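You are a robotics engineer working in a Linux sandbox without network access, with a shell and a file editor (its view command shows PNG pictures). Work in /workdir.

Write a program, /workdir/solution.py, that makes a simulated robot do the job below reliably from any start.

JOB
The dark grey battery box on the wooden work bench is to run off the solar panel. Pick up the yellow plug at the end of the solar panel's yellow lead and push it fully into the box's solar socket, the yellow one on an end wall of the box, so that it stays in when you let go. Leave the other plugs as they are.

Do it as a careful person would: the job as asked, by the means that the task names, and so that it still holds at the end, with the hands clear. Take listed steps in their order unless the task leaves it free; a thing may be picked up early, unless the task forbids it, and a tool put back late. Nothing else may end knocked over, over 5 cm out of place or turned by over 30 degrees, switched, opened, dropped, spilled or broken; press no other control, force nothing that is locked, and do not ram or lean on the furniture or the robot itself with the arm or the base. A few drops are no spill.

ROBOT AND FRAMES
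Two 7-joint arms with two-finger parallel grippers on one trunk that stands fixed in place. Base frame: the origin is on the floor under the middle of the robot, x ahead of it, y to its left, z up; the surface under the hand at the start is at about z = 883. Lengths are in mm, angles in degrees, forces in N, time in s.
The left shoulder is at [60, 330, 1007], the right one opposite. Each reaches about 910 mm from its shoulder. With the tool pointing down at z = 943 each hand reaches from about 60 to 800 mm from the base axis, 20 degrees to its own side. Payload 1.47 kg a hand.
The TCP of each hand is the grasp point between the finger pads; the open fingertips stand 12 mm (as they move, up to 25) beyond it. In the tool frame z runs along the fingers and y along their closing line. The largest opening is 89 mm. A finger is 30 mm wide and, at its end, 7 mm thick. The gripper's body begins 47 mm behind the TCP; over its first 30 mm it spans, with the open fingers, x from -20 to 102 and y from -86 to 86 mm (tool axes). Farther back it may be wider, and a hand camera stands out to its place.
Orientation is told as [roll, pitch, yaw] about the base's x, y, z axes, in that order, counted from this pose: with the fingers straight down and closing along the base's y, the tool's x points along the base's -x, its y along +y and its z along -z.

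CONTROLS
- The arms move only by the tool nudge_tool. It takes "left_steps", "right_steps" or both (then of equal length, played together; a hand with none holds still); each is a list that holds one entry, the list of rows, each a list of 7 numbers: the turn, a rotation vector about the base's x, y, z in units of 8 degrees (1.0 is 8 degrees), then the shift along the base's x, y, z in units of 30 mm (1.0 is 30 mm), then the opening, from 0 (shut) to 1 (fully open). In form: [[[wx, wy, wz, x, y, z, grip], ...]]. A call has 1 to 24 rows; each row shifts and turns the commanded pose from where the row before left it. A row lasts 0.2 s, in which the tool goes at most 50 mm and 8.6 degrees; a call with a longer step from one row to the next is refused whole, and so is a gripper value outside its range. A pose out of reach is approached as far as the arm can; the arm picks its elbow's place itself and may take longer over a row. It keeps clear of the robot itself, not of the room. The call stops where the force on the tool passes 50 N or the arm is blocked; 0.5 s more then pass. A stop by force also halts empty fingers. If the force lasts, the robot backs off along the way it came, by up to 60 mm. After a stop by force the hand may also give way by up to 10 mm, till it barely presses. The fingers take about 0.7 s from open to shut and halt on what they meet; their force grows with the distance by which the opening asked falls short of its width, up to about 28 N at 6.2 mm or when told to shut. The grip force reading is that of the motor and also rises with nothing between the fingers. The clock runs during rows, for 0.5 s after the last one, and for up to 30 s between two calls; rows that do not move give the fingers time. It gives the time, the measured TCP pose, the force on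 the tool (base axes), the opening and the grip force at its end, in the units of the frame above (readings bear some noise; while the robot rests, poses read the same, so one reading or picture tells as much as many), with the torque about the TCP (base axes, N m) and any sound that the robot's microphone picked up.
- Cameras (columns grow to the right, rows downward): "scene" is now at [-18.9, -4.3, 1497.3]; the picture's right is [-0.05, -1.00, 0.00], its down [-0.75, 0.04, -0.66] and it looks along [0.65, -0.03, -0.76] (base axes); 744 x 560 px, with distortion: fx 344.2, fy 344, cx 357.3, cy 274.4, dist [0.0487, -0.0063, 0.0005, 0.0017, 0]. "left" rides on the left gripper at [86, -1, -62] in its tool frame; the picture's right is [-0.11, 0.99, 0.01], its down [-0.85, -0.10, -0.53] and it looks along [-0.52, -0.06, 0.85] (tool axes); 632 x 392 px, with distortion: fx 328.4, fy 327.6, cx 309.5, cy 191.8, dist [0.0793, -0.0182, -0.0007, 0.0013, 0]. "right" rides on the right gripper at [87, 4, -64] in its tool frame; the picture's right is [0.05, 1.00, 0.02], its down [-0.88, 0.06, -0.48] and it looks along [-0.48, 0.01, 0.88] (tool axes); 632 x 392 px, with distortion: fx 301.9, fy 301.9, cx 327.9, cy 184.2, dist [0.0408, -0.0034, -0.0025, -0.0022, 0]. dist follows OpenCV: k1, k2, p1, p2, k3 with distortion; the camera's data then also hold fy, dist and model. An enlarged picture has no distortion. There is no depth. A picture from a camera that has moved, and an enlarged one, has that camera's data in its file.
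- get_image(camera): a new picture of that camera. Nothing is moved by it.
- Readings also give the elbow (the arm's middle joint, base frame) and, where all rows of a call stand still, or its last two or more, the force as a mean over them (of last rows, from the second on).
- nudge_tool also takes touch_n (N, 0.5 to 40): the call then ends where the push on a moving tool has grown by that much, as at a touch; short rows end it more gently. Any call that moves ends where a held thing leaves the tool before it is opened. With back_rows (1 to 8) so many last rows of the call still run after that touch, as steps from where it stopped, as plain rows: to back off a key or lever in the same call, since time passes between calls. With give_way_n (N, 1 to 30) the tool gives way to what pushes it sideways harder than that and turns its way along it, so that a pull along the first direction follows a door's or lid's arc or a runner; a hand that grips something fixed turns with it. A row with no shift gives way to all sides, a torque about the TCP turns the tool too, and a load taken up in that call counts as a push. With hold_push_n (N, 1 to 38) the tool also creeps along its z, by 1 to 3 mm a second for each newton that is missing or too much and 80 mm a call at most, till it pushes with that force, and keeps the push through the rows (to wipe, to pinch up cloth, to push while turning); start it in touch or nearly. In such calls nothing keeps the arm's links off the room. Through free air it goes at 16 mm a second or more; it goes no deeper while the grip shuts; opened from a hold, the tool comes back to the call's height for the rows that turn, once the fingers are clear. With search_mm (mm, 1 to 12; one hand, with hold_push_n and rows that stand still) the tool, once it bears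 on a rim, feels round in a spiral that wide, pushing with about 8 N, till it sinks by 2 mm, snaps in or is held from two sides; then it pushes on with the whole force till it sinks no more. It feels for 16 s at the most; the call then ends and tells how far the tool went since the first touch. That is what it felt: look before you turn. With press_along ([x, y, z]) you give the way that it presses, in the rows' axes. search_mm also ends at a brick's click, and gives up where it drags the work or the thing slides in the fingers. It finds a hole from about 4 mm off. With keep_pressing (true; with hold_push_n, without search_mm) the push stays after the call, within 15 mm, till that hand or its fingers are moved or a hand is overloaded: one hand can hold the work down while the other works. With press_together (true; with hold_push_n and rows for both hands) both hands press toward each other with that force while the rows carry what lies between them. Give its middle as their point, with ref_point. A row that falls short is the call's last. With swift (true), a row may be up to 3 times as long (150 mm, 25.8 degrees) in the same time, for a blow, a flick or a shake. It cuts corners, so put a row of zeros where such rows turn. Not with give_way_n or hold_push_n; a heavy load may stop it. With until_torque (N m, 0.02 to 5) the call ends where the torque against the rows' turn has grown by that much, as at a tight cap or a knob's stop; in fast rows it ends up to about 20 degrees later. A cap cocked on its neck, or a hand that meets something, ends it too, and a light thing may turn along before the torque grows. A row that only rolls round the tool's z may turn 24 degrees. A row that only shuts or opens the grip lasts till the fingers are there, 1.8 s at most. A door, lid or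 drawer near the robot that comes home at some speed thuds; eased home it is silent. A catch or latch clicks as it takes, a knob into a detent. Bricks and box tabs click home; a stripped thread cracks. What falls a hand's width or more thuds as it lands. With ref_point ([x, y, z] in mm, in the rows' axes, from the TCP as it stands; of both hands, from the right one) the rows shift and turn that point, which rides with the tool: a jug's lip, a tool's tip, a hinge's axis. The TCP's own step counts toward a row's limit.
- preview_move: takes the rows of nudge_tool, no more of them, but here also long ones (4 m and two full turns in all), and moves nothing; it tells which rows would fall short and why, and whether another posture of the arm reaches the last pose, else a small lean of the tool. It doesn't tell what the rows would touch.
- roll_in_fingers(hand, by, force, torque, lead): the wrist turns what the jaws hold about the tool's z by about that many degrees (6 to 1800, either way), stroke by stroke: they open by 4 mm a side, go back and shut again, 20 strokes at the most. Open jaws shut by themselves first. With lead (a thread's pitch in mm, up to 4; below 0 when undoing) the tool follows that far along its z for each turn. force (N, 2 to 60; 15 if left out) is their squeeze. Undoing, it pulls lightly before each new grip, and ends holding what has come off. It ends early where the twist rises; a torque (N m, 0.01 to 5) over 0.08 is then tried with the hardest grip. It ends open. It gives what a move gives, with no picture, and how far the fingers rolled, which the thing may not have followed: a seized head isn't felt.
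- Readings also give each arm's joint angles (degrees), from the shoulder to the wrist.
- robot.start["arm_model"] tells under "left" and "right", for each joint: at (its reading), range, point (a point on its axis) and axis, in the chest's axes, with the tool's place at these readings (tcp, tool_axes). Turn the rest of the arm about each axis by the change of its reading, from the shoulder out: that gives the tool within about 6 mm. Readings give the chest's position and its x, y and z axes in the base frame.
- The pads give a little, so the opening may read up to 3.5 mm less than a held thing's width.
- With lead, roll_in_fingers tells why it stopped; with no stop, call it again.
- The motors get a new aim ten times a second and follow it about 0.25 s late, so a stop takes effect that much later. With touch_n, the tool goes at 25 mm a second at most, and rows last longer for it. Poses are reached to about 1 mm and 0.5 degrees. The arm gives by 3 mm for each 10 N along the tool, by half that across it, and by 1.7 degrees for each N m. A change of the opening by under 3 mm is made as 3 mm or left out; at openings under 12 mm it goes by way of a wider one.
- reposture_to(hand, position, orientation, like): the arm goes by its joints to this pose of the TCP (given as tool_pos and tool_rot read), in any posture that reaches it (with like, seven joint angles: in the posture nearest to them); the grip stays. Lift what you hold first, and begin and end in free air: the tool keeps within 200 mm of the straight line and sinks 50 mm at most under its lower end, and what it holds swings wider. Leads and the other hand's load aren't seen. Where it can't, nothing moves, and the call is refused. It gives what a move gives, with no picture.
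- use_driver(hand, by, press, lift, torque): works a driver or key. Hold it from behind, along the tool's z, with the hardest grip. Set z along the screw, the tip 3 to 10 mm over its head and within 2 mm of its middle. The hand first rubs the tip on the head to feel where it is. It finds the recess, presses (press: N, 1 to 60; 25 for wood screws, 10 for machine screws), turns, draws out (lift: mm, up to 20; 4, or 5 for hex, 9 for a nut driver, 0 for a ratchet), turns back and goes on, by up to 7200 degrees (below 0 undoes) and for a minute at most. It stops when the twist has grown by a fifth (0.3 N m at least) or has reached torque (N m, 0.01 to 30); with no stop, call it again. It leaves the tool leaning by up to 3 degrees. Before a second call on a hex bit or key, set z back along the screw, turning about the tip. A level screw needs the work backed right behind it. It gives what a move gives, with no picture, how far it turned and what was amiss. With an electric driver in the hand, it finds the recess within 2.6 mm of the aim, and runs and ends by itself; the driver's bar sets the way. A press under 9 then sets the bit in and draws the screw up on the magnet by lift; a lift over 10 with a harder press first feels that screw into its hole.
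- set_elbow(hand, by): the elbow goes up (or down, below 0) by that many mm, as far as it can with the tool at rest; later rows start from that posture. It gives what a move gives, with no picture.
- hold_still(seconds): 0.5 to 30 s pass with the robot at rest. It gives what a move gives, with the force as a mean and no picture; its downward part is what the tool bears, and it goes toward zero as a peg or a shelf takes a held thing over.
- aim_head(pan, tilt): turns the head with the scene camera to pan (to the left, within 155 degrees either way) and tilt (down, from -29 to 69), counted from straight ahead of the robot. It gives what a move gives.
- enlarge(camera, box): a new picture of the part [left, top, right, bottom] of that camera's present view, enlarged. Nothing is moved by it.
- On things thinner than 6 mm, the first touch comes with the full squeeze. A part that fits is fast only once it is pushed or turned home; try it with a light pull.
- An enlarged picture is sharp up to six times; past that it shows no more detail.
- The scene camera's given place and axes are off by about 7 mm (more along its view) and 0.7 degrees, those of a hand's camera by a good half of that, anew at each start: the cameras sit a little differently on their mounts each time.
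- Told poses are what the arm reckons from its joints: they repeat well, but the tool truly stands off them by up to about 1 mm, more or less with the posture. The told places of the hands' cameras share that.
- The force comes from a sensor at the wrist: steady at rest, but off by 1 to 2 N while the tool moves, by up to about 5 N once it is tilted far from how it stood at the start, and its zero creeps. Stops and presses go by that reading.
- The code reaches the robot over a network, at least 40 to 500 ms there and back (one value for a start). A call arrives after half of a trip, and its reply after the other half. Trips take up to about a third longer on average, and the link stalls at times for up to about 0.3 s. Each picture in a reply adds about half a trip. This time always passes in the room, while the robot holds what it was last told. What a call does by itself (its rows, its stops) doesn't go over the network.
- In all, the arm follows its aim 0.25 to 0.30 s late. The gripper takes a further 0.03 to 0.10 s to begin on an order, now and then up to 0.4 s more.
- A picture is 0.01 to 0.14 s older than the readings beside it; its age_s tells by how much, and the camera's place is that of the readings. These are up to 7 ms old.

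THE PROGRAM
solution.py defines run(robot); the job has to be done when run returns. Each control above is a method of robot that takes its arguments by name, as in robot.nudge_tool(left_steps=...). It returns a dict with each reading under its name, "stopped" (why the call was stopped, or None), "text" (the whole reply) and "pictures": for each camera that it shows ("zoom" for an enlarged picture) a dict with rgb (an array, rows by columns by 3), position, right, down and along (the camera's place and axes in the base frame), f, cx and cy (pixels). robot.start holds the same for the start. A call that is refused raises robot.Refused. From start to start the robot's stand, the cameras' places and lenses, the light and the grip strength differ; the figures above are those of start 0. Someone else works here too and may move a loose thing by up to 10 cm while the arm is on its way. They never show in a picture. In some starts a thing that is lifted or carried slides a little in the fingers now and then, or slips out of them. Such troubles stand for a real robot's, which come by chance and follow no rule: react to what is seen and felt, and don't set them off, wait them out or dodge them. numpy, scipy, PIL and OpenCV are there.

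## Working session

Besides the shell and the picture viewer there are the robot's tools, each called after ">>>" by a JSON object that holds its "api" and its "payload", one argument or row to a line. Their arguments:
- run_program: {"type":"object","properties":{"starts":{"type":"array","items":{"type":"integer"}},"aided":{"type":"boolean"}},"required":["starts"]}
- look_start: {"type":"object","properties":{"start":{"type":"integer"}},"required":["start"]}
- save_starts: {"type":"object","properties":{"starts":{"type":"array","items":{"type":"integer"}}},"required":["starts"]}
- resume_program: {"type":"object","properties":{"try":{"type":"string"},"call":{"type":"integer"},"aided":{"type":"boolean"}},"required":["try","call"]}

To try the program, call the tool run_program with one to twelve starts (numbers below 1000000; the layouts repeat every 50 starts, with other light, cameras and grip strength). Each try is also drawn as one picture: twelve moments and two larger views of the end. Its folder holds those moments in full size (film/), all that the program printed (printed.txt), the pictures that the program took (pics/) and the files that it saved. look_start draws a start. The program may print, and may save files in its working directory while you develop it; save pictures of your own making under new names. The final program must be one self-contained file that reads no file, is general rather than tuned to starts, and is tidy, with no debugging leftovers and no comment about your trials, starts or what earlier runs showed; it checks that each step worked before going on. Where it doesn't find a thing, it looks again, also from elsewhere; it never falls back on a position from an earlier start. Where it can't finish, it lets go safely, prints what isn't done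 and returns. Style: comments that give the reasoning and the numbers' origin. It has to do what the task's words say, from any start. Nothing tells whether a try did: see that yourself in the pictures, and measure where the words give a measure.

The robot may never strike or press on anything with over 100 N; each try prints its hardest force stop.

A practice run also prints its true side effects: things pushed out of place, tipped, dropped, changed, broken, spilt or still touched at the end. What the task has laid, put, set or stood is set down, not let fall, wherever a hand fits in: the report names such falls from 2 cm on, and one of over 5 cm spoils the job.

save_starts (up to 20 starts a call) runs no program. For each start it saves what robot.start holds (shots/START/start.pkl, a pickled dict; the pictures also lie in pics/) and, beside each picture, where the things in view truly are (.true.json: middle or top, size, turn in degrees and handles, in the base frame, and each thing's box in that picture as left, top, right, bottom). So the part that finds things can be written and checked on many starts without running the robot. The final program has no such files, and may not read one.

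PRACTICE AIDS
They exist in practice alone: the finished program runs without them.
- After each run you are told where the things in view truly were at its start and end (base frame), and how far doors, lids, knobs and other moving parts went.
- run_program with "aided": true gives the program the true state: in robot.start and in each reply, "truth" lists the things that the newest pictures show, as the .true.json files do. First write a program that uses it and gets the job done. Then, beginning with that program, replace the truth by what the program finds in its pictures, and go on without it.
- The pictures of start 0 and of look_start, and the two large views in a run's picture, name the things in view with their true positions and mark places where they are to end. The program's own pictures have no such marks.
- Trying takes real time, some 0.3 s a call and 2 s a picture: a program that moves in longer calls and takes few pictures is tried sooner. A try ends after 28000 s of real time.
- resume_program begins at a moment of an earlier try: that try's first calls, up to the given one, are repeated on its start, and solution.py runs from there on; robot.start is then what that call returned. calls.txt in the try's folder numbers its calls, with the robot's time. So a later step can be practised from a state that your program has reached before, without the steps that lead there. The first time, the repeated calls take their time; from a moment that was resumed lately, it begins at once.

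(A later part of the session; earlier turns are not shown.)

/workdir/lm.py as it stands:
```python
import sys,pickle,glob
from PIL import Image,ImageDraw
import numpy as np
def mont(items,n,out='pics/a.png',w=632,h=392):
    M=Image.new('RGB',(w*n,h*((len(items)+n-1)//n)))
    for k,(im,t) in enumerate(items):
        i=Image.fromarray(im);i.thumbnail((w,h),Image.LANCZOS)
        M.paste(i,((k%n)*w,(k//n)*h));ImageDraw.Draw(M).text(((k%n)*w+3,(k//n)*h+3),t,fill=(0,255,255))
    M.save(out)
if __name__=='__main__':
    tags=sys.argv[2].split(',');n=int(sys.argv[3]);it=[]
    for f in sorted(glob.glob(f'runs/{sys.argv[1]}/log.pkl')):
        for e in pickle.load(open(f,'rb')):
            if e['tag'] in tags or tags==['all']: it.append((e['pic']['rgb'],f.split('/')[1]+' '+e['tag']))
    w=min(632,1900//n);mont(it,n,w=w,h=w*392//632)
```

```bash
cd /workdir && cat t4.py data.py && cat aided.py && ls runs
```

```text
import main as M, time
from main import *
from data import *
it=[]
for e in load('01[127]*','survey'):
    if e['run'] in('017/1','017/2','017/4'): continue
    t0=time.time();v=View(e['pic'],0);t=e['T']['battery box solar socket'];S=np.array(t['centre'])
    bl=socket_blobs(v,951);err=S-v.at_height(v.project(bl[0]),S[2]);v=View(e['pic'],err)
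    b=BenchMap(v,S[2]-68);tip,ax=b.find_plug(v.at_height(v.project(S+6*Y),b.z));p=e['T']['solar panel plug']
    L=list(b.lead(tip,ax))
    print(e['run'],[np.round(x-S) for x in bl],np.round(err),np.round(tip-22.5*ax-p['centre']),round(heading(ax)-p['yaw']-90),''.join('.x'[not b.pads_fit(q,a)] for w,q,a in L),'%.1f'%(time.time()-t0))
    im=(np.dstack([b.clutter,b.yellow,0*b.yellow])*200).astype(np.uint8)
    for w,q,a in L: cv2.circle(im,tuple(int(c) for c in (q[:2]-b.CORNER)[::-1]),1,(0,0,255),-1)
    it.append((im[::-1,::-1].copy(),e['run']))
mont(it,4,w=480,h=480)
for e in load('01[27]*','sock_wide sock_top_far'):
    v=View(e['pic'],0);S=np.array(e['T']['battery box solar socket']['centre']);print([np.round(x-S) for x in socket_blobs(v,S[2])],end=' ')
import pickle,glob,numpy as np
from lm import mont
def load(pat,tags):
    tags=tags.split()
    for f in sorted(glob.glob(f'runs/{pat}/log.pkl')):
        for e in pickle.load(open(f,'rb')):
            if e['tag'] in tags: e['run']=f.split('/')[1].replace('_start','/'); yield e
def bright(im): 
    im=im.astype(np.float32);return (255*np.clip(im/np.percentile(im,99),0,1)**.7).astype(np.uint8)
LOG=[]
import builtins
TXT=[];KEY=[]
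def print(*a):
    t=' '.join(str(x) for x in a);TXT.append(t)
    if t.split()[0] in('grasp','sock_side','ring_near','entered','end','MOVED','LOST','PUSH'): KEY.append(t[:135])
class H:
    def __init__(s,W,name): s.W=W;s.n=name;s.g=1.
    def rd(s,k): return s.W.last[s.n+'_'+k]
    @property
    def p(s): return np.array(s.rd('tool_pos'),float)
    @property
    def R(s): return rpy2R(s.rd('tool_rot'))
    @property
    def F(s): return np.array(s.rd('contact_force'),float)
    def show(s,tag=''):
        l=s.W.last;print(tag,s.n[0],l['t'],s.rd('tool_pos'),s.rd('tool_rot'),'F',s.rd('contact_force'),'o',s.rd('opening'),s.rd('finger_force'),'q',[int(x) for x in s.rd('joint angles')],'ez',int(s.rd('elbow')[2]),(l['stopped'] or '')[:90],l.get('heard',''))
    def play(s,rows,**k):
        s.W.note(s.W.r.nudge_tool(**{s.n+'_steps':[rows]},**k));s.show();return s.W.last['stopped']
    def go(s,p,R=None,step=35,turn=7.5,**k):
        d=np.array(p,float)-s.p; w=np.zeros(3) if R is None else np.degrees(Rot.from_matrix(R@s.R.T).as_rotvec())
        n=int(max(1,np.ceil(np.linalg.norm(d)/step),np.ceil(np.linalg.norm(w)/turn)))
        rows=[[*(w/n/8).tolist(),*(d/n/30).tolist(),s.g]]*n
        for i in range(0,n,24):
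            st=s.play(rows[i:i+24],**k)
            if st: return st
    def fine(s,p,R=None):
        for i in range(4):
            if i and abs(p-s.p).max()<.6: break
            s.go(p,R if i==0 else None,step=15)
    def grip(s,mm): s.g=mm/89;s.play([[0,0,0,0,0,0,s.g]])
    def elbow(s):
        if abs(s.rd('joint angles')[2])>10: s.W.note(s.W.r.set_elbow(hand=s.n,by=200));s.show('elbow')
class World:
    def __init__(s,r):
        s.r=r;s.T={};s.last=None;s.note(r.start);s.L=H(s,'left');s.Rt=H(s,'right');s.mount={}
        for h in(s.L,s.Rt):
            pic=r.start['pictures'][h.n];s.mount[h.n]=(h,pic,h.R.T@(pic['position']-h.p),CR(pic)@h.R)
    def note(s,r):
        if 'left_tool_pos' in r: s.last=r
        s.seen={t['name'] for t in r['truth']}
        for t in r['truth']: s.T[t['name']]=t
    def cam(s,c):
        if c=='scene': return s.scene
        h,pic,o,A=s.mount[c];A=A@h.R.T
        return dict(pic,position=h.p+h.R@o,right=A[0],down=A[1],along=A[2])
    def shot(s,tag,c,X=None,mm=None):
        if X is None: r=s.r.get_image(camera=c);pic=r['pictures'][c]
        else:
            pic=s.cam(c);Hh,W=pic['rgb'].shape[:2]
            w=np.clip(mm*pic['f']/((X-pic['position'])@pic['along']),W/12,W/2-1);h=w*Hh/W
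            u=np.clip(proj(pic,X)[0],[w,h],[W-w,Hh-h]); r=s.r.enlarge(camera=c,box=[int(u[0]-w),int(u[1]-h),int(u[0]+w),int(u[1]+h)]);pic=r['pictures']['zoom']
        s.note(r)
        LOG.append(dict(tag=tag,cam=c,pic=pic,L=(s.L.p,s.L.R),R=(s.Rt.p,s.Rt.R),op=(s.L.rd('opening'),s.Rt.rd('opening')),T=dict(s.T)))
        P,a=s.plug();S,by=s.sock()
        print('  ',tag,'plug',P,'solar panel plug' in s.seen,'in hand',np.round(s.L.R.T@(P-s.L.p),1),np.round(np.degrees(np.arcsin((s.L.R.T@a)[1:])),1),'rel sock',np.round(Z(-by)@(P-S),1),s.T['solar panel plug']['yaw'],s.T['solar panel plug']['tilt'],'sock',np.round(S),by)
        return pic
    def plug(s):
        t=s.T['solar panel plug'];ti=np.radians(t['tilt']);a=Z(t['yaw']+90)@[np.sin(ti),0,-np.cos(ti)]
        if abs(s.L.R[2,1])>.8 and a@s.L.R[:,0]>0: a=-a
        return np.array(t['centre']),a
    def sock(s):
        t=s.T['battery box solar socket'];return np.array(t['centre'])+Z(t['yaw'])@[0,6,0],t['yaw']
AL,BE=5,80
PROUD=4
def job(robot):
    W=World(robot);L,Rt=W.L,W.Rt
    Rt.g=0
    Rt.go([330,-330,1200],toolR(0,0));Rt.elbow()
    L.g=19/89
    L.go([330,280,1150],toolR(20,0));L.elbow()
    W.note(robot.aim_head(pan=0,tilt=42));W.scene=W.shot('scene','scene')
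    W.shot('survey','scene',np.array([640,-20,900.]),380)
    S,by=W.sock();P,a=W.plug()
    W.shot('scene_sock','scene',S,50);W.shot('scene_plug','scene',P,50)
    R=toolR(0,25);L.go(S+[-110,130,110],R)
    W.shot('sock_wide','left',S,120);W.shot('sock_obl','left',S,30)
    L.go(S+[-45,120,70],R);W.shot('sock_obl2','left',S,30)
    for attempt in range(4):
        P,a=W.plug();py=np.degrees(np.arctan2(a[1],a[0]));hd=np.degrees(np.arctan2(P[1]-330,P[0]-60))
        flip=not 12<(py-hd)%360<180
        R=toolR(py+180,0) if flip else toolR(py,AL)
        low=R@[14,0,25]
        tcp=P+(13-PROUD)*a-R@[15 if flip else -15,0,25]; tcp[2]=P[2]-5.5-low[2]
        L.g=19/89
        L.go(P+[-20,0,130],toolR(hd+100,0));L.elbow()
        L.go(tcp+[0,0,100],R);W.shot('plug_high','left',P,110);W.shot('plug_high_z','left',P,45)
        if np.linalg.norm(W.plug()[0]-P)>2: print('MOVED');continue
        W.shot('fingers','left',L.p+L.R@[0,0,15],40)
        L.fine(tcp+[0,0,25],R);W.shot('plug_low','left',P,45)
        if np.linalg.norm(W.plug()[0]-P)>2: print('MOVED');L.go(L.p+[0,0,80]);continue
        L.fine(tcp+[0,0,5]);L.go(L.p-[0,0,10],step=1,touch_n=3)
        L.grip(0);W.shot('grasp','left',P,40)
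        L.go(L.p+[0,0,15 if flip else 50],step=20);W.shot('held','left',L.p+L.R@[-4,0,22],40)
        if not flip: break
        L.go(L.p,toolR(hd+50+180,0));L.go(L.p-[0,0,20],step=2,touch_n=3);L.grip(22);L.go(L.p+[0,0,80]);W.shot('laid','left')
    loc=np.array([-15-PROUD,0,22.5])
    S,by=W.sock();B=Z(by);n=B[:,1]
    Rr=toolR(10,45)@Z(180-50)
    tip=S+B@[5,-30,100]-Rr@[-15,-7,25]
    Rt.go([430,-300,1200],toolR(-70,0));Rt.go(tip+[-60,0,70],Rr);Rt.elbow();W.shot('sock_top_far','right',S,120);Rt.go(tip+[0,0,20],Rr)
    W.shot('sock_top','right',S,35)
    Rt.go(tip-[0,0,15],step=3,touch_n=4)
    Rt.play([[0]*7]*6,hold_push_n=34,press_along=[-.25,0,-1],keep_pressing=True)
    W.shot('sock_held','right',S,35)
    def at(off,R,**k): L.go(S+B@off-R@loc,R,**k)
    Ri=insR(by,AL,BE)
    at([-170,130,45],toolR(20,35));L.elbow();W.shot('carry','left',L.p+L.R@[-4,0,22],40)
    at([-110,100,50],Z(25)@Ri@Z(-40));L.elbow()
    at([-10,50,50],Ri);L.elbow();W.shot('sock_side','left',S,30)
    at([0,30,0],Ri);W.shot('ring','left',S+8*n,30);W.shot('ring_plug','left',L.p+L.R@[-12,0,22],48);W.shot('pair_far','right',S+25*n,60)
    P,a=W.plug();S,by=W.sock()
    if L.rd('opening')<5: print('LOST');return
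    c=L.R.T@(P-L.p);Ri=Z(by-90-np.degrees(np.arctan2(a[1],a[0])))@L.R
    L.fine(S+n*(22.5+4)-Ri@c,Ri);W.shot('ring_near','left',S+4*n,30);W.shot('pair','right',S+18*n,50)
    L.play([[0]*7]*3);F0=np.array(L.rd('mean force'))
    L.go(L.p-12*n,step=1.5,touch_n=5);W.shot('entered','right',S+15*n,50)
    c0=L.p+L.R@c;tr=[]
    for i in range(22):
        F=B.T@(L.F-F0);e=B.T@(L.p+L.R@c-c0);tr.append('%.1f:%.0f'%(-e[1],F[1]))
        if W.last.get('heard') or F[1]>32: break
        d=.25*F-.4*e+[-.7,0,0];d[1]=-2
        L.go(L.p+B@d)
    print('PUSH',*tr[::2],tr[-1],W.last.get('heard'),np.round(F),Rt.F)
    W.shot('pushed','right',S+12*n,50)
    for i in range(4):
        F=B.T@(L.F-F0)
        if abs(F).max()<2.5: break
        L.go(L.p+B@[.25*F[0]+.2*F[1],.6*F[1],.25*F[2]])
    L.grip(20);L.go(L.p-40*L.R[:,2],step=10);W.shot('released','right',S+12*n,50);W.shot('released_l','left',S+12*n,50)
    Rt.go(Rt.p+[0,0,80],step=10);W.shot('end','right',S+12*n,50)
def run(robot):
    try: job(robot)
    finally: pickle.dump(LOG,open('log.pkl','wb'));open('full.txt','w').write('\n'.join(TXT));builtins.print('\n'.join(KEY))
003_start0
004_start0
005_start0
006_start0
007_start0
008_start0
009_start0
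010_start16
010_start19
010_start7
011_start0
012_start1
012_start2
012_start3
012_start4
012_start5
012_start6
013_start5
014_start5
015_start5
016_start5
017_start1
017_start2
017_start4
017_start8
```

```bash
cd /workdir && sed -n 322,660p main.py
```

```text
    def pads_fit(self, place, axis):
        """Whether both fingers come down on bare wood there. They stand 9.5 to
        16.5 mm from the middle; a lead under one would hold them too high."""
        frame = np.array([axis, np.cross(Z, axis)])
        under = grid(span(PAD_HALF_WIDTH + 1, 1), span(17, 1))
        pads = under[abs(under[:, 1]) >= 11]
        return (self.read(self.clutter, place + under @ frame).sum() < 6
                and (self.read(self.yellow, place + pads @ frame) > 0.6).sum() < 6)


# ------------------------------------------------------------------ moving

class Link:
    """The robot, with its newest readings."""

    def __init__(self, robot):
        self.robot, self.readings = robot, robot.start

    def do(self, control, **arguments):
        try:
            reply = getattr(self.robot, control)(**arguments)
        except self.robot.Refused as refusal:
            raise Setback(f"{control} was refused: {refusal}")
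        if "left_tool_pos" in reply:
            self.readings = reply
        return reply

    def enlarge(self, camera, middle, half_width, correction):
        height, width = self.robot.start["pictures"][camera]["rgb"].shape[:2]
        half_width = np.clip(half_width, width / 12, width / 2)    # sharp up to six times
        half = np.array([half_width, half_width * height / width])
        middle = np.clip(middle, half, [width, height] - half)
        box = [int(edge) for edge in (*(middle - half), *(middle + half))]
        return View(self.do("enlarge", camera=camera, box=box)["pictures"]["zoom"], correction)


class Hand:
    def __init__(self, link, name):
        self.link, self.name = link, name
        self.asked_opening = NARROW
        self.trail = []                 # poses in free air that lead back out
        self.lens = link.robot.start["pictures"][name]
        self.camera_place = (self.lens["position"] - self.pos) @ self.rot
        self.camera_axes = np.array([self.lens[k] for k in ("right", "down", "along")]) @ self.rot
        self.camera_error = np.zeros(3)

    def read(self, key):
        return np.array(self.link.readings[f"{self.name}_{key}"], float)

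    @property
    def pos(self):
        return self.read("tool_pos")

    @property
    def rot(self):
        return Rotation.from_euler("xyz", self.read("tool_rot"), degrees=True).as_matrix() @ attitude(0)

    @property
    def holding(self):
        return self.asked_opening == 0 and self.read("opening") > 1

    def nudge(self, shift=(0, 0, 0), rotation=(0, 0, 0), rows=1, **options):
        """Shift and turn in equal rows. Gives why it was stopped, or None."""
        row = [float(v) for v in (*np.divide(rotation, 8 * rows), *np.divide(shift, 30 * rows),
                                  self.asked_opening / FULL_OPENING)]
        for done in range(0, rows, 24):
            steps = {f"{self.name}_steps": [[row] * min(24, rows - done)]}
            stopped = self.link.do("nudge_tool", **steps, **options)["stopped"]
            if stopped:
                return stopped
        return None

    def move(self, pos, rot=None, step=35.0, **options):
        """Go straight to a pose through free air."""
        shift = pos - self.pos
        rotation = np.zeros(3)
        if rot is not None:
            rotation = np.degrees(Rotation.from_matrix(rot @ self.rot.T).as_rotvec())
        rows = int(max(np.linalg.norm(shift) / step, np.linalg.norm(rotation) / 7.5)) + 1
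        stopped = self.nudge(shift, rotation, rows, **options)
        if stopped:
            raise Setback(stopped)

    def travel(self, pos, rot, **options):
        """Move, noting the way back. The arm lets its elbow sag toward the bench
        as the upper arm (joint 3) rolls, so the elbow is raised again."""
        self.trail.append((self.pos, self.rot))
        self.move(pos, rot, **options)
        self.raise_elbow()

    def raise_elbow(self):
        if abs(self.read("joint angles")[2]) > 10:
            self.link.do("set_elbow", hand=self.name, by=200)

    def retrace(self, keep=0):
        while len(self.trail) > keep:
            self.move(*self.trail[-1])
            self.trail.pop()
            self.raise_elbow()

    def settle(self, pos, rot=None, within=0.6):
        """Move, then take up the 1 mm by which the arm may miss."""
        self.move(pos, rot, step=15)
        for _ in range(5):
            if abs(pos - self.pos).max() < within:
                return
            self.nudge(0.7 * (pos - self.pos))
        if np.linalg.norm(pos - self.pos) > 2.5:
            raise Setback(f"the {self.name} hand does not get to its place")

    def feel(self, shift, force, step=1.5):
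        """Creep on until something is touched. Tells whether it was."""
        return bool(self.nudge(shift, rows=int(np.linalg.norm(shift) / step) + 1, touch_n=force))

    def grip(self, opening):
        self.asked_opening = opening
        self.nudge()

    def look(self, point, half_width):
        """An enlarged picture that shows so many mm to either side of a point."""
        seen = self.camera_axes @ ((point - self.pos) @ self.rot - self.camera_place - self.camera_error)
        slope = seen[:2] / seen[2]
        stretch = 1 + self.lens["dist"][0] * slope @ slope
        middle = self.lens["f"] * slope * stretch + [self.lens["cx"], self.lens["cy"]]
        return self.link.enlarge(self.name, middle, half_width * self.lens["f"] / seen[2],
                                 self.rot @ self.camera_error)

    def calibrate(self):
        """The camera's told place is off by several mm, and the hole forgives only
        one. Where the hand's own fingers appear tells where the camera really is."""
        middle = np.array([8, 0, 16.0])
        guess = self.pos + self.rot @ middle
        view = self.look(guess, 46)
        outline = (finger_outline(self.read("opening")) - middle) @ self.rot.T
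        score, place, _ = fit(view, lambda yaw, eye: outline, guess, 13, 26)
        if score > 0.8:
            self.camera_error += (guess - place) @ self.rot
        return score > 0.8


# ----------------------------------------------------------------- the job

class Job:
    def __init__(self, robot):
        self.link = Link(robot)
        self.left, self.right = Hand(self.link, "left"), Hand(self.link, "right")
        self.ready = False
        self.socket = self.box = None   # middle of the socket's face; the box's axes
        self.scene_error = np.zeros(3)
        self.tip = self.lean = None     # of the held plug, in the left tool's axes
        self.pressing = False           # the right hand bears on the lid
        self.in_socket = False          # the plug is in far enough to stay by itself
        self.hemmed_in = False          # the fingers can't get down beside the plug

    @property
    def out(self):
        return self.box[:, 1]

    @property
    def bench(self):
        return self.socket[2] - SOCKET_HEIGHT

    # ---- getting ready and getting clear

    def get_ready(self):
        """Calibrate each camera with the hand tipped back, so that bare bench is
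        behind its fingers, then park the hands out of the head's sight."""
        for hand, side, park in ((self.right, -1, (np.array([330, -330, 1200]), attitude(0))),
                                 (self.left, 1, (np.array([330, 280, 1150]), attitude(20)))):
            for y, lean in ((170, -22), (230, -30), (130, -10)):
                hand.move(np.array([330, side * y, 1150]), attitude(0, lean))
                if hand.calibrate():
                    break
            else:
                raise Setback(f"the {hand.name} camera does not show the fingers")
            hand.move(*park)
            hand.raise_elbow()
        self.ready = True

    def lift_off_box(self):
        """Under the push the arm's aim lies some 35 mm inside the lid, so the hand
        only rises once that has been taken back."""
        if self.pressing:
            self.right.nudge(85 * Z, rows=8)
            self.pressing = False

    def get_clear(self):
        """Take both hands back to their parking places the way they came. A plug
        still in the fingers is set down where it was picked up."""
        self.left.retrace(keep=2)
        if self.left.holding:
            self.set_down()
        self.left.asked_opening = NARROW
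        self.left.retrace()
        self.lift_off_box()
        self.right.retrace()

    def set_down(self):
        hand = self.left
        above = hand.pos
        hand.move(np.append(above[:2], self.bench + FINGERTIP + 14), step=15)
        hand.feel(-20 * Z, 3)
        hand.grip(NARROW)
        hand.move(np.append(above[:2], self.bench + FINGERTIP + HOVER))

    # ---- finding the socket

    def survey(self, pan=0, tilt=42):
        """The head's view of the work; the tilt aims 660 mm ahead on the bench."""
        self.link.do("aim_head", pan=pan, tilt=tilt)
        lens = self.link.robot.start["pictures"]["scene"]
        return self.link.enlarge("scene", np.array([lens["cx"], lens["cy"]]), 0.46 * lens["f"],
                                 self.scene_error)

    def sight_socket(self, hand, guess, out):
        """The socket's face and axis as a hand's camera sees them, or None. Its
        white and black neighbours have the same shape, so colour comes first."""
        blobs = socket_blobs(hand.look(guess, 130), guess[2])
        for blob in sorted(blobs, key=lambda place: np.linalg.norm(place - guess))[:2]:
            view = hand.look(blob, 36)
            score, face, axis = fit_round(view, SOCKET, blob + 5 * out, out, 6, 45, span(18, 3))
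            if score > 0.6 and view.yellow_share(face - np.outer([3, 5, 7], axis) + 8 * Z)[0] > 0.3:
                return face, axis
        return None

    def take_socket(self, face, out):
        self.socket, self.box = face, turn(Z, heading(out) - 90)

    def find_socket(self):
        for pan, tilt in ((0, 42), (-18, 38), (18, 38)):
            view = self.survey(pan, tilt)
            for blob in socket_blobs(view, ROUGH_BENCH + SOCKET_HEIGHT)[:3]:
                if np.linalg.norm(blob - LEFT_SHOULDER) > 1020:     # far out of reach
                    continue
                # From over the open bench, aslant, so that face and flank both show.
                for stand in ([-110, 130, 110], [-90, 90, 130]):
                    self.left.travel(blob + stand, attitude(0, 25))
                    found = self.sight_socket(self.left, blob, Y)
                    self.left.retrace()
                    if found:
                        self.take_socket(*found)
                        # The head's camera is off by a cm or two; now it is known how far.
                        middle = self.socket - 5 * self.out
                        self.scene_error += middle - view.at_height(view.project(blob), middle[2])
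                        return
        raise Setback("the yellow socket is not to be seen")

    # ---- picking the plug up

    def bench_views(self):
        """The head's views of the bench, then the left hand's from higher up."""
        yield self.survey()
        yield self.survey(14, 46)
        yield self.survey(-12, 38)
        for stand in ([-230, 150, 190], [-130, 70, 190]):
            self.left.travel(self.socket + stand, attitude(5, 10))
            view = self.left.look(self.left.pos - 250 * Z, 400)
            self.left.retrace()
            yield view

    def find_plug(self):
        for view in self.bench_views():
            bench = BenchMap(view, self.bench)
            found = bench.find_plug(view.at_height(view.project(self.socket), bench.z))
            if found:
                return (bench, *found)
        raise Setback("the yellow plug is not to be seen")

    def open_ground(self, place, margin=0):
        """Whether the left hand gets there from above, at any yaw, without its
        body or camera (up to 115 mm out) meeting the box."""
        local = ((place - self.socket) @ self.box)[:2]
        from_box = np.linalg.norm(local - np.clip(local, *BOX_FOOTPRINT))
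        from_shoulder = np.linalg.norm((place - LEFT_SHOULDER)[:2])
        return from_box > 120 + margin and 330 < from_shoulder < REACH - margin

    @staticmethod
    def wrist_yaw(place, yaw):
        """A tool yaw as seen from the shoulder. The last joint's stop lies at 0,
        and it has to be cleared on the same side as at the socket."""
        return (yaw - heading(place - LEFT_SHOULDER)) % 360

    def hover(self, pos, yaw, lean):
        """From the parking place to above a grasp, turning away from the stop."""
        here = heading(-self.left.rot[:, 0])
        there = heading(pos - LEFT_SHOULDER) + self.wrist_yaw(pos, yaw)
        self.left.trail.append((self.left.pos, self.left.rot))
        if abs(there - here) > 120:
            self.left.move((self.left.pos + pos) / 2, attitude((here + there) / 2))
        self.left.move(pos, attitude(yaw, lean))
        self.left.raise_elbow()
        self.left.trail.append((self.left.pos, self.left.rot))

    def sight_plug(self, tip, axis, within, yaws):
        view = self.left.look(tip - PLUG_LENGTH / 2 * axis, 40 + 1.8 * within)
        score, tip, axis = fit_round(view, PLUG, tip, axis, within, 6, yaws)
        if score < 0.55 or view.yellow_share(tip - np.outer(range(12, 40, 3), axis))[0] < 0.5:
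            raise Setback("the plug is no longer where it was seen")
        return tip, axis

    def close_on(self, pos, rot):
        """Set the fingertips on the bench and shut them. Tells whether they got down."""
        hand = self.left
        hand.settle(pos + 9 * Z, rot)
        if not hand.feel(-15 * Z, 3, step=1):
            raise Setback("the fingers do not feel the bench")
        if hand.pos[2] > pos[2] + 3.5:          # standing on a lead, 4 to 5 mm thick
            return False
        hand.grip(0)
        return True

    @staticmethod
    def grasp_pose(tip, axis):
        """The plug points away from the camera and its front stands out of the
        pads. The lower, rear corner of the pads is on the bench."""
        rot = attitude(heading(axis), LEAN)
        pos = tip - (BARREL + PROUD) * axis - rot @ [-PAD_HALF_WIDTH, 0, FINGERTIP]
        pos[2] = tip[2] - PLUG_RADIUS - (rot @ [PAD_HALF_WIDTH, 0, FINGERTIP])[2]
        return pos, rot

    def grasp_plug(self, tip, axis):
        hand = self.left
        self.hover(self.grasp_pose(tip, axis)[0] + HOVER * Z, heading(axis), LEAN)
        tip, axis = self.sight_plug(tip, axis, 14, span(12, 3))
        pos, rot = self.grasp_pose(tip, axis)
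        hand.move(pos + 22 * Z, rot, step=20)
        tip, axis = self.sight_plug(tip, axis, 4, span(3, 3))
        self.hemmed_in = not self.close_on(*self.grasp_pose(tip, axis))
        if self.hemmed_in:
            raise Setback("something lies under a finger")
        if abs(hand.read("opening") - 2 * PLUG_RADIUS) > 1.5:
            self.hemmed_in = True
            hand.grip(NARROW)
            raise Setback("the fingers did not close on the plug's body")
        self.tip = (tip - hand.pos) @ hand.rot * [1, 0, 1]      # the pads centre it
        self.lean = LEAN

    def free_spot(self, bench, middle, yaw):
        """The nearest place and yaw at which the plug could be picked up well."""
```

```bash
cd /workdir && cat lm.py lib.py kin.py; cat runs/017_start2/full.txt | cut -c1-220
```

```text
import sys,pickle,glob
from PIL import Image,ImageDraw
import numpy as np
def mont(items,n,out='pics/a.png',w=632,h=392):
    M=Image.new('RGB',(w*n,h*((len(items)+n-1)//n)))
    for k,(im,t) in enumerate(items):
        i=Image.fromarray(im);i.thumbnail((w,h),Image.LANCZOS)
        M.paste(i,((k%n)*w,(k//n)*h));ImageDraw.Draw(M).text(((k%n)*w+3,(k//n)*h+3),t,fill=(0,255,255))
    M.save(out)
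if __name__=='__main__':
    tags=sys.argv[2].split(',');n=int(sys.argv[3]);it=[]
    for f in sorted(glob.glob(f'runs/{sys.argv[1]}/log.pkl')):
        for e in pickle.load(open(f,'rb')):
            if e['tag'] in tags or tags==['all']: it.append((e['pic']['rgb'],f.split('/')[1]+' '+e['tag']))
    w=min(632,1900//n);mont(it,n,w=w,h=w*392//632)
import numpy as np, cv2, pickle
from scipy.spatial.transform import Rotation as Rot
R0=np.diag([-1.,1,-1])
def rpy2R(r): return Rot.from_euler('xyz',r,degrees=True).as_matrix()@R0
def R2rpy(R): return Rot.from_matrix(R@R0).as_euler('xyz',degrees=True)
def toolR(yaw,tilt): return rpy2R([0,-tilt,yaw])
def K(p): return np.array([[p['f'],0,p['cx']],[0,p.get('fy',p['f']),p['cy']],[0,0,1.]])
def D(p): return np.array(p.get('dist',np.zeros(5)) if p.get('dist') is not None else np.zeros(5),float)
def CR(p): return np.array([p['right'],p['down'],p['along']],float)
def proj(p,X):
    X=np.atleast_2d(np.array(X,float)); Y=(X-np.array(p['position']))@CR(p).T
    return cv2.projectPoints(Y,np.zeros(3),np.zeros(3),K(p),D(p))[0].reshape(-1,2)
def ray(p,uv):
    n=cv2.undistortPoints(np.array(uv,float).reshape(-1,1,2),K(p),D(p)).reshape(-1,2)
    d=np.c_[n,np.ones(len(n))]@CR(p); return d/np.linalg.norm(d,axis=1)[:,None]
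def onz(p,uv,z):
    d=ray(p,uv); o=np.array(p['position']); return o+d*((z-o[2])/d[:,2])[:,None]
def tri(obs):
    A=np.zeros((3,3));b=np.zeros(3)
    for p,uv in obs:
        d=ray(p,uv)[0];M=np.eye(3)-np.outer(d,d);A+=M;b+=M@np.array(p['position'])
    X=np.linalg.solve(A,b)
    return X,[np.round(proj(p,X)[0]-uv,1) for p,uv in obs]
class Bot:
    def __init__(s,robot): s.r=robot; s.last=robot.start; s.grip={h:min(1,robot.start.get(h+'_opening',89)/88.8) for h in('left','right')}
    def pose(s,h): return np.array(s.last[h+'_tool_pos'],float),rpy2R(s.last[h+'_tool_rot'])
    def rows(s,h,p,R,grip=None,step=40,turn=7.5,n=None):
        p0,Ra=s.pose(h)
        if grip is not None: s.grip[h]=grip
        d=np.array(p,float)-p0; w=np.degrees(Rot.from_matrix(R@Ra.T).as_rotvec())
        n=n or int(max(1,np.ceil(np.linalg.norm(d)/step),np.ceil(np.linalg.norm(w)/turn)))
        return [[*(w/n/8).tolist(),*(d/n/30).tolist(),s.grip[h]]]*n
    def nudge(s,h,rows,**k):
        s.last=s.r.nudge_tool(**{h+'_steps':[rows]},**k); s.show(h); return s.last
    def show(s,h):
        l=s.last; print(h,'t',l['t'],l[h+'_tool_pos'],l[h+'_tool_rot'],'F',l[h+'_contact_force'],'T',l[h+'_ft_torque'],'open',l[h+'_opening'],l[h+'_finger_force'],'q',l[h+'_joint angles'],'STOP' if l['stopped'] else '',l['stopped'] or '', list(l.get('pictures',{})))
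    def go(s,h,p,R,grip=None,step=40,turn=7.5,**k):
        rows=s.rows(h,p,R,grip,step,turn)
        for i in range(0,len(rows),24):
            if s.nudge(h,rows[i:i+24],**k)['stopped']: break
        return s.last
def insR(byaw,al,be): return Rot.from_euler('z',byaw,degrees=True).as_matrix()@Rot.from_euler('y',-be,degrees=True).as_matrix()@toolR(-90,al)
def Z(a): return Rot.from_euler('z',a,degrees=True).as_matrix()
class Eyes:
    def __init__(s,b): s.b=b;s.out=[];s.T={}
    def tr(s,r):
        for t in r.get('truth',[]):
            s.T[t['name']]=t
            if t['name'] in('solar panel plug','battery box solar socket'): print('   ',t['name'],t['centre'],t['yaw'],t['tilt'])
        return s.T.get('solar panel plug')
    def z(s,cam,X,w=53):
        robot=s.b.r
        r=robot.get_image(camera=cam);pic=r['pictures'][cam];t=s.tr(r)
        H,W=pic['rgb'].shape[:2];h=w*H/W
        u=np.clip(proj(pic,X)[0],[w,h],[W-w,H-h]); r=robot.enlarge(camera=cam,box=[int(u[0]-w),int(u[1]-h),int(u[0]+w),int(u[1]+h)]);s.out.append((r['pictures']['zoom'],s.b.pose('left'),s.b.pose('right'),dict(s.T)))
        pickle.dump(s.out,open('out.pkl','wb')); return t
from lib import *
def rod(a,t):
    Kx=np.array([[0,-a[2],a[1]],[a[2],0,-a[0]],[-a[1],a[0],0]]); return np.eye(3)+np.sin(t)*Kx+(1-np.cos(t))*Kx@Kx
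def fk(m,q):
    R=np.eye(3);t=np.zeros(3);pts=[];ax=[]
    for a,p,q0,qi in zip(m['axis'],m['point'],m['at'],q):
        a=np.array(a);p=np.array(p);a/=np.linalg.norm(a)
        pts.append(R@p+t);ax.append(R@a)
        Ri=rod(a,np.radians(qi-q0))
        t=R@(p-Ri@p)+t;R=R@Ri
    return R@np.array(m['tcp'])+t+[0,0,1007],R@np.array(m['tool_axes']).T,np.array(pts)+[0,0,1007],np.array(ax)
def ik(m,p,R,q0,it=40):
    lo,hi=np.array(m['range']).T; q=np.array(q0,float)
    for i in range(it):
        a,b,pts,ax=fk(m,q); e=np.r_[p-a,300*cv2.Rodrigues(R@b.T)[0].ravel()]
        if np.linalg.norm(e)<.5: break
        J=np.vstack([np.cross(ax,a-pts).T,300*ax.T])
        dq=np.degrees(J.T@np.linalg.solve(J@J.T+200*np.eye(6),e))
        blk=((q<=lo+2.01)&(dq<0))|((q>=hi-2.01)&(dq>0))
        if blk.any():
            J[:,blk]=0;dq=np.degrees(J.T@np.linalg.solve(J@J.T+200*np.eye(6),e))
        dq*=min(1,30/abs(dq).max());q=np.clip(q+dq,lo+2,hi-2)
    return q,np.linalg.norm(e)
def insR(byaw,al,be): return Rot.from_euler('z',byaw,degrees=True).as_matrix()@Rot.from_euler('y',-be,degrees=True).as_matrix()@toolR(-90,al)
def wristdist(h,p,R):
    sh=np.array([60,330 if h=='left' else -330,1007.]);w=p-247*R[:,2];v=sh-w;al=v@R[:,2];pe=np.sqrt(v@v-al*al)
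    return np.hypot(al,pe-76)
 r 1.5 [330.0, -330.0, 1200.1] [0.2, -0.1, 0.3] F [0.5, 0.0, 0.3] o 0.0 22.3 q [59, -43, -29, 106, -20, 111, -150] ez 1251  
elbow r 3.1 [330.1, -329.4, 1199.8] [0.1, 0.0, 0.3] F [0.2, 0.1, 0.1] o 0.0 22.7 q [25, -34, -14, 107, -8, 106, -168] ez 1277  
 l 5.3 [329.8, 280.4, 1148.6] [0.0, -0.1, 19.8] F [0.0, 0.0, 0.0] o 18.7 0.1 q [22, -36, -7, 118, -4, 97, -143] ez 1273  
   scene plug [577. -12. 885.] True in hand [-133.7 -358.7  263.4] [-66.7   0.9] rel sock [-196.5  208.7  -62. ] -137.0 89 sock [ 755. -237.  947.] -5.0
   survey plug [577. -12. 885.] True in hand [-133.7 -358.7  263.4] [-66.7   0.9] rel sock [-196.5  208.7  -62. ] -137.0 89 sock [ 755. -237.  947.] -5.0
   scene_sock plug [577. -12. 885.] True in hand [-133.7 -358.7  263.4] [-66.7   0.9] rel sock [-196.5  208.7  -62. ] -137.0 89 sock [ 755. -237.  947.] -5.0
   scene_plug plug [577. -12. 885.] True in hand [-133.7 -358.7  263.4] [-66.7   0.9] rel sock [-196.5  208.7  -62. ] -137.0 89 sock [ 755. -237.  947.] -5.0
 l 12.8 [645.0, -107.3, 1059.3] [-0.3, -24.7, 0.4] F [0.6, 0.0, -0.7] o 18.7 0.1 q [38, 41, 6, 49, -21, 71, -133] ez 1190  
   sock_wide plug [577. -12. 885.] True in hand [134.   96.5 129.7] [-47.3  17.6] rel sock [-196.5  208.7  -62. ] -137.0 89 sock [ 755. -237.  947.] -5.0
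   sock_obl plug [577. -12. 885.] True in hand [134.   96.5 129.7] [-47.3  17.6] rel sock [-196.5  208.7  -62. ] -137.0 89 sock [ 755. -237.  947.] -5.0
 l 15.6 [681.2, -111.5, 1033.1] [-0.2, -24.9, 0.4] F [0.5, -0.1, -0.6] o 18.7 0.0 q [39, 60, 3, 21, -19, 79, -138] ez 1106  
   sock_obl2 plug [577. -12. 885.] True in hand [156.2 100.5  90.4] [-47.3  17.7] rel sock [-196.5  208.7  -62. ] -137.0 89 sock [ 755. -237.  947.] -5.0
 l 18.9 [556.6, -12.9, 1015.5] [0.0, -0.1, 66.3] F [-0.6, 0.0, -0.4] o 18.7 0.1 q [34, 26, 0, 73, 0, 79, -78] ez 1246  
 l 21.4 [573.1, -7.5, 1005.2] [0.1, -0.3, 133.0] F [0.0, -0.2, -0.3] o 18.7 0.0 q [39, 29, -8, 71, 4, 80, -15] ez 1236  
   plug_high plug [577. -12. 885.] True in hand [  6.6   0.  120.2] [-0.   0.7] rel sock [-196.5  208.7  -62. ] -137.0 89 sock [ 755. -237.  947.] -5.0
   plug_high_z plug [577. -12. 885.] True in hand [  6.6   0.  120.2] [-0.   0.7] rel sock [-196.5  208.7  -62. ] -137.0 89 sock [ 755. -237.  947.] -5.0
   fingers plug [577. -12. 885.] True in hand [  6.6   0.  120.2] [-0.   0.7] rel sock [-196.5  208.7  -62. ] -137.0 89 sock [ 755. -237.  947.] -5.0
 l 24.5 [572.7, -7.5, 929.2] [0.1, 0.3, 132.9] F [0.1, 0.1, 0.2] o 18.7 0.0 q [41, 30, -10, 82, 5, 67, -17] ez 1235  
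   plug_low plug [577. -12. 885.] True in hand [ 6.  -0.2 44.2] [-0.1  1.3] rel sock [-196.5  208.7  -62. ] -137.0 89 sock [ 755. -237.  947.] -5.0
 l 26.1 [573.6, -7.6, 908.9] [0.1, 0.3, 133.0] F [0.3, -0.1, 0.2] o 18.7 0.1 q [40, 31, -9, 84, 5, 64, -17] ez 1231  
 l 27.1 [572.3, -7.5, 910.1] [0.1, 0.3, 132.9] F [0.1, -0.2, 0.2] o 18.7 0.1 q [40, 30, -9, 84, 5, 64, -17] ez 1231  
 l 28.1 [572.3, -7.5, 909.9] [0.1, 0.3, 132.9] F [0.1, -0.1, 0.0] o 18.7 0.0 q [40, 30, -9, 84, 5, 64, -17] ez 1231  
 l 29.1 [573.7, -7.3, 908.7] [0.1, 0.3, 133.0] F [0.0, 0.0, 0.0] o 18.7 0.0 q [40, 31, -9, 84, 5, 64, -17] ez 1231  
 l 31.5 [573.4, -7.6, 904.0] [0.1, 0.3, 132.9] F [0.0, -0.1, 0.7] o 18.7 0.2 q [40, 31, -9, 85, 5, 63, -17] ez 1230 stopped in row 8 (left hand): the force on the tool changed by as much as was asked; the c 
 l 32.7 [573.4, -7.6, 903.9] [0.1, 0.3, 132.9] F [0.1, -0.1, 0.1] o 10.8 27.7 q [40, 31, -9, 85, 5, 63, -17] ez 1230  
   grasp plug [577. -11. 885.] True in hand [ 4.8 -0.4 18.9] [-0.1  0.3] rel sock [-196.5  209.7  -62. ] -137.0 90 sock [ 755. -237.  947.] -5.0
 l 34.0 [573.3, -8.2, 918.5] [0.1, 0.2, 132.9] F [-0.2, -0.3, -0.2] o 10.8 27.7 q [40, 30, -9, 83, 5, 66, -17] ez 1233  
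   held plug [578. -12. 900.] True in hand [ 5.9 -0.9 18.5] [-0.1  0.2] rel sock [-195.5  208.8  -47. ] -137.0 90 sock [ 755. -237.  947.] -5.0
 l 37.0 [573.9, -7.8, 918.8] [0.0, 0.3, -163.3] F [0.1, -0.3, -0.1] o 10.8 28.0 q [47, 31, -19, 83, 10, 66, 43] ez 1229  
 l 39.8 [574.2, -7.9, 903.9] [0.0, 0.3, -163.4] F [0.2, 0.0, 0.5] o 10.8 27.8 q [47, 32, -18, 84, 10, 64, 43] ez 1228 stopped in row 10 (left hand): the force on the tool changed by as much as was asked; the  
 l 41.0 [574.1, -8.0, 904.1] [0.1, 0.3, -163.4] F [-0.1, -0.1, 0.7] o 21.6 0.0 q [47, 32, -18, 84, 10, 64, 43] ez 1228  
 l 42.4 [573.2, -7.3, 984.2] [-0.1, 0.1, -163.4] F [0.5, -0.3, -0.4] o 21.6 0.1 q [46, 29, -19, 75, 9, 76, 44] ez 1236  
   laid plug [580.  -8. 885.] True in hand [ 6.1  2.8 99.2] [6.6 0.1] rel sock [-193.8  212.9  -62. ] -80.0 90 sock [ 755. -237.  947.] -5.0
 l 47.1 [560.2, -8.6, 1014.4] [-0.1, -0.2, 67.0] F [-0.2, 0.2, 0.0] o 18.4 0.0 q [32, 26, 2, 74, -1, 79, -78] ez 1245  
 l 49.5 [572.7, -8.6, 1005.7] [0.2, -4.9, 9.8] F [0.1, -0.1, -0.1] o 18.4 0.1 q [28, 25, 8, 77, -7, 73, -132] ez 1249  
   plug_high plug [580.  -8. 885.] True in hand [  3.   -1.1 120.9] [0.2 4.9] rel sock [-193.8  212.9  -62. ] -80.0 90 sock [ 755. -237.  947.] -5.0
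   plug_high_z plug [580.  -8. 885.] True in hand [  3.   -1.1 120.9] [0.2 4.9] rel sock [-193.8  212.9  -62. ] -80.0 90 sock [ 755. -237.  947.] -5.0
   fingers plug [580.  -8. 885.] True in hand [  3.   -1.1 120.9] [0.2 4.9] rel sock [-193.8  212.9  -62. ] -80.0 90 sock [ 755. -237.  947.] -5.0
 l 52.6 [572.5, -9.8, 930.9] [-0.2, -4.7, 10.0] F [0.2, 0.1, -0.1] o 18.4 0.1 q [27, 27, 8, 87, -8, 62, -131] ez 1243  
   plug_low plug [580.  -8. 885.] True in hand [-3.9  0.6 46.4] [0.  4.7] rel sock [-193.8  212.9  -62. ] -80.0 90 sock [ 755. -237.  947.] -5.0
 l 54.1 [572.1, -8.7, 910.4] [-0.2, -4.7, 10.0] F [0.1, -0.1, 0.0] o 18.4 0.1 q [27, 28, 8, 89, -8, 59, -130] ez 1241  
 l 55.1 [571.9, -9.9, 910.3] [-0.2, -4.7, 10.0] F [0.2, 0.1, -0.2] o 18.4 0.0 q [27, 28, 8, 89, -8, 59, -130] ez 1241  
 l 57.7 [571.9, -9.8, 905.1] [-0.1, -4.7, 10.0] F [0.3, 0.3, 0.6] o 18.4 0.3 q [27, 28, 8, 89, -8, 58, -130] ez 1238 stopped in row 9 (left hand): the force on the tool changed by as much as was asked; the c 
 l 58.9 [571.8, -9.8, 905.0] [-0.1, -4.7, 10.0] F [0.1, 0.1, -0.2] o 10.8 27.7 q [27, 28, 8, 89, -8, 58, -130] ez 1238  
   grasp plug [580.  -9. 884.] True in hand [-6.5 -0.6 21.6] [0.  4.7] rel sock [-193.7  211.9  -63. ] -80.0 90 sock [ 755. -237.  947.] -5.0
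 l 60.7 [571.9, -9.6, 955.1] [-0.1, -4.6, 10.0] F [0.3, 0.1, -0.6] o 10.8 27.8 q [27, 26, 9, 84, -8, 66, -131] ez 1246  
   held plug [580.  -9. 935.] True in hand [-6.4 -0.8 20.7] [0.  4.6] rel sock [-193.7  211.9  -12. ] -80.0 90 sock [ 755. -237.  947.] -5.0
 r 63.8 [430.2, -299.8, 1200.8] [-0.1, 0.0, -69.9] F [0.4, -0.3, 0.2] o 0.0 22.8 q [13, -15, -6, 93, -1, 101, -103] ez 1304  
 r 66.6 [688.4, -262.0, 1143.8] [37.4, 27.2, -110.8] F [0.4, 0.0, 0.4] o 0.0 22.8 q [9, 0, -4, 108, 7, 26, -59] ez 1300  
   sock_top_far plug [580.  -9. 935.] True in hand [-6.3 -0.7 20.5] [0.  4.7] rel sock [-193.7  211.9  -12. ] -80.0 90 sock [ 755. -237.  947.] -5.0
 r 68.6 [748.3, -260.9, 1095.5] [37.7, 26.8, -110.6] F [0.5, 0.1, 0.2] o 0.0 22.6 q [9, 13, -3, 99, 10, 22, -62] ez 1279  
   sock_top plug [580.  -9. 934.] True in hand [-6.2 -0.6 21.5] [0.  4.7] rel sock [-193.7  211.9  -13. ] -80.0 90 sock [ 755. -237.  947.] -5.0
 r 71.7 [748.7, -262.1, 1076.2] [38.0, 26.9, -110.4] F [1.0, 0.3, 1.9] o 0.0 22.6 q [8, 14, -3, 102, 11, 18, -63] ez 1279 stopped in row 10 (right hand): the force on the tool changed by as much as was asked; the 
 r 73.7 [746.8, -262.3, 1074.1] [41.7, 27.9, -108.7] F [13.1, 0.5, 25.5] o 0.0 22.5 q [7, 13, -2, 105, 12, 12, -65] ez 1279  
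   sock_held plug [580.  -9. 935.] True in hand [-6.5 -0.8 20.7] [0.  4.7] rel sock [-193.7  211.9  -12. ] -80.0 90 sock [ 755. -237.  947.] -5.0
 l 76.0 [569.9, -103.3, 999.5] [-0.1, -34.9, 20.3] F [0.5, 0.4, -1.4] o 10.4 27.8 q [48, 29, 1, 79, -37, 63, -94] ez 1236  
   carry plug [586. -98. 986.] True in hand [-6.2 -0.6 20.8] [6.7 4.6] rel sock [-180.   123.8   39. ] -62.0 120 sock [ 755. -237.  947.] -5.0
 l 79.3 [626.3, -120.3, 988.5] [77.1, -39.8, -66.9] F [1.2, 1.1, -2.7] o 10.8 27.9 q [62, 39, -11, 85, -87, 62, -106] ez 1198  
elbow l 80.3 [626.4, -120.1, 988.9] [77.0, -39.8, -66.9] F [1.6, 0.9, -2.7] o 10.8 27.4 q [62, 39, -11, 85, -87, 62, -106] ez 1199  
 l 83.3 [731.5, -163.7, 1000.4] [80.3, -1.1, -99.8] F [1.9, 0.9, -2.0] o 10.8 28.2 q [49, 49, -15, 66, -105, 27, -143] ez 1158  
elbow l 84.4 [731.6, -163.6, 1000.3] [80.3, -1.1, -99.8] F [1.9, 0.9, -2.1] o 10.8 27.5 q [49, 49, -15, 66, -105, 27, -143] ez 1158  
   sock_side plug [ 752. -173.  997.] True in hand [-5.7  0.3 22. ] [-2.3 -0.8] rel sock [-8.1 63.6 50. ] -11.0 91 sock [ 755. -237.  947.] -5.0
 l 86.0 [738.0, -184.6, 950.5] [80.2, -0.7, -99.7] F [2.1, 0.8, -1.8] o 10.8 27.7 q [49, 58, -14, 58, -104, 29, -143] ez 1116  
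   ring plug [ 758. -194.  947.] True in hand [-5.9  0.1 21.6] [-0.1  3.8] rel sock [-0.3 43.2  0. ] -6.0 90 sock [ 755. -237.  947.] -5.0
   ring_plug plug [ 758. -194.  947.] True in hand [-5.9  0.1 21.6] [0.1 4.8] rel sock [-0.3 43.2  0. ] -5.0 90 sock [ 755. -237.  947.] -5.0
   pair_far plug [ 758. -194.  947.] True in hand [-5.9  0.1 21.6] [0.1 4.8] rel sock [-0.3 43.2  0. ] -5.0 90 sock [ 755. -237.  947.] -5.0
 l 88.3 [737.2, -200.7, 949.7] [80.1, -0.7, -99.7] F [2.0, 0.9, -1.9] o 10.8 28.5 q [48, 61, -12, 54, -101, 30, -147] ez 1103  
 l 89.3 [736.7, -201.6, 951.2] [80.1, -0.7, -99.8] F [2.2, 1.0, -1.9] o 10.8 28.1 q [48, 61, -12, 54, -101, 30, -147] ez 1103  
 l 90.3 [736.5, -201.2, 950.3] [80.1, -0.7, -99.8] F [2.1, 0.9, -1.9] o 10.8 28.0 q [48, 61, -12, 54, -101, 30, -147] ez 1104  
   ring_near plug [ 756. -211.  948.] True in hand [-6.3  1.2 21. ] [0.1 4.8] rel sock [-0.7 25.1  1. ] -5.0 90 sock [ 755. -236.  947.] -5.0
   pair plug [ 757. -211.  948.] True in hand [-6.1  1.4 22. ] [0.1 4.8] rel sock [ 0.3 25.1  1. ] -5.0 90 sock [ 755. -236.  947.] -5.0
 l 92.4 [736.5, -201.2, 950.5] [80.1, -0.7, -99.8] F [2.2, 0.9, -2.0] o 10.8 28.0 q [48, 61, -12, 54, -101, 30, -147] ez 1104  
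 l 94.5 [736.1, -206.1, 950.2] [80.0, -0.7, -99.8] F [3.7, -0.6, -2.9] o 10.8 27.6 q [48, 62, -12, 52, -100, 30, -148] ez 1099 stopped in row 7 (left hand): the force on the tool changed by as much as was asked; the c 
   entered plug [ 756. -216.  947.] True in hand [-6.3  0.5 21.5] [0.3 5.8] rel sock [-0.3 20.1  0. ] -4.0 90 sock [ 755. -236.  947.] -5.0
 l 95.8 [736.1, -205.6, 950.2] [80.0, -0.6, -99.6] F [0.4, 4.1, -2.4] o 10.4 28.3 q [48, 62, -12, 52, -100, 30, -149] ez 1099  
 l 96.8 [736.0, -206.0, 950.2] [80.1, -0.5, -99.4] F [0.2, 5.9, -2.3] o 10.4 27.7 q [48, 62, -12, 52, -99, 30, -149] ez 1098  
 l 97.8 [735.7, -206.4, 950.3] [80.1, -0.4, -99.1] F [2.5, 6.5, -2.5] o 10.4 27.9 q [49, 62, -12, 52, -99, 31, -149] ez 1098  
 l 98.8 [735.7, -206.8, 950.3] [80.2, -0.4, -99.1] F [1.3, 8.4, -1.6] o 10.4 28.2 q [49, 62, -12, 52, -99, 31, -149] ez 1096  
 l 99.8 [735.5, -207.3, 950.3] [80.3, -0.4, -98.9] F [0.3, 11.5, -1.1] o 10.4 28.1 q [49, 62, -12, 51, -99, 31, -150] ez 1096  
 l 100.8 [735.4, -207.9, 950.4] [80.2, -0.3, -98.7] F [2.2, 10.9, -2.2] o 10.4 27.9 q [49, 62, -11, 51, -98, 32, -150] ez 1095  
 l 101.8 [735.4, -208.4, 950.3] [80.2, -0.5, -98.8] F [1.7, 14.1, -1.2] o 10.4 27.3 q [49, 62, -11, 51, -98, 31, -150] ez 1095  
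 l 102.7 [735.0, -208.9, 950.1] [80.2, -0.5, -98.6] F [2.3, 15.2, -1.1] o 10.4 27.7 q [49, 63, -11, 51, -98, 32, -150] ez 1093  
 l 103.7 [734.9, -209.4, 950.2] [80.1, -0.4, -98.4] F [2.1, 17.5, -1.7] o 10.4 28.0 q [49, 63, -11, 51, -98, 32, -151] ez 1092  
 l 104.7 [735.0, -209.6, 950.4] [80.1, -0.3, -98.2] F [3.4, 18.0, -1.9] o 10.4 27.7 q [49, 63, -11, 50, -97, 32, -151] ez 1093  
 l 105.7 [734.8, -210.1, 950.5] [80.2, -0.3, -98.0] F [2.7, 20.5, -1.7] o 10.4 27.8 q [49, 63, -11, 50, -97, 33, -152] ez 1092  
 l 106.7 [734.4, -213.3, 950.4] [80.2, -0.4, -98.1] F [6.6, 16.0, -2.5] o 10.4 27.5 q [49, 64, -11, 49, -97, 33, -152] ez 1088  snap
PUSH -0.0:-1 -0.2:5 0.5:7 1.4:10 2.4:14 3.0:17 6.7:15 6.7:15 snap [ 3. 15. -1.] [12.4  0.3 30. ]
   pushed plug [ 755. -222.  947.] True in hand [-5.7  0.3 21.9] [ 1.3 10. ] rel sock [-0.8 15.   0. ] 2.0 90 sock [ 755. -237.  947.] -5.0
 l 108.1 [734.8, -213.1, 950.3] [80.1, -0.7, -99.0] F [9.8, 3.5, -2.4] o 10.4 28.2 q [49, 63, -11, 50, -98, 31, -151] ez 1091  
 l 109.1 [735.3, -213.1, 950.0] [80.1, -0.8, -99.4] F [4.3, 4.5, -1.9] o 10.4 27.6 q [48, 63, -11, 50, -98, 31, -150] ez 1090  
 l 110.1 [735.4, -213.0, 950.0] [80.0, -0.8, -99.6] F [4.6, 1.8, -2.8] o 10.4 28.0 q [48, 63, -11, 50, -98, 30, -150] ez 1091  
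 l 111.3 [732.7, -215.6, 950.3] [80.0, -0.8, -100.2] F [2.3, 0.8, -1.7] o 19.6 0.1 q [49, 63, -11, 50, -99, 30, -150] ez 1092  
 l 113.3 [693.9, -208.8, 957.4] [80.0, -0.8, -100.2] F [2.2, 0.8, -1.8] o 19.6 0.1 q [54, 53, -14, 66, -104, 32, -141] ez 1140  
   released plug [ 755. -223.  947.] True in hand [-3.   0.6 63.5] [-0.1  4.3] rel sock [-0.7 14.   0. ] -6.0 90 sock [ 755. -237.  947.] -5.0
   released_l plug [ 755. -223.  947.] True in hand [-3.   0.6 63.5] [-0.2  3.3] rel sock [-0.7 14.   0. ] -7.0 90 sock [ 755. -237.  947.] -5.0
 r 116.4 [739.2, -262.3, 1118.6] [37.6, 26.8, -110.6] F [0.7, 0.3, 0.2] o 0.0 22.8 q [8, 10, -3, 99, 8, 25, -61] ez 1284  
   end plug [ 755. -223.  947.] True in hand [-3.   1.4 63.1] [-0.4  2.3] rel sock [-0.7 14.   0. ] -8.0 90 sock [ 755. -237.  947.] -5.0
```

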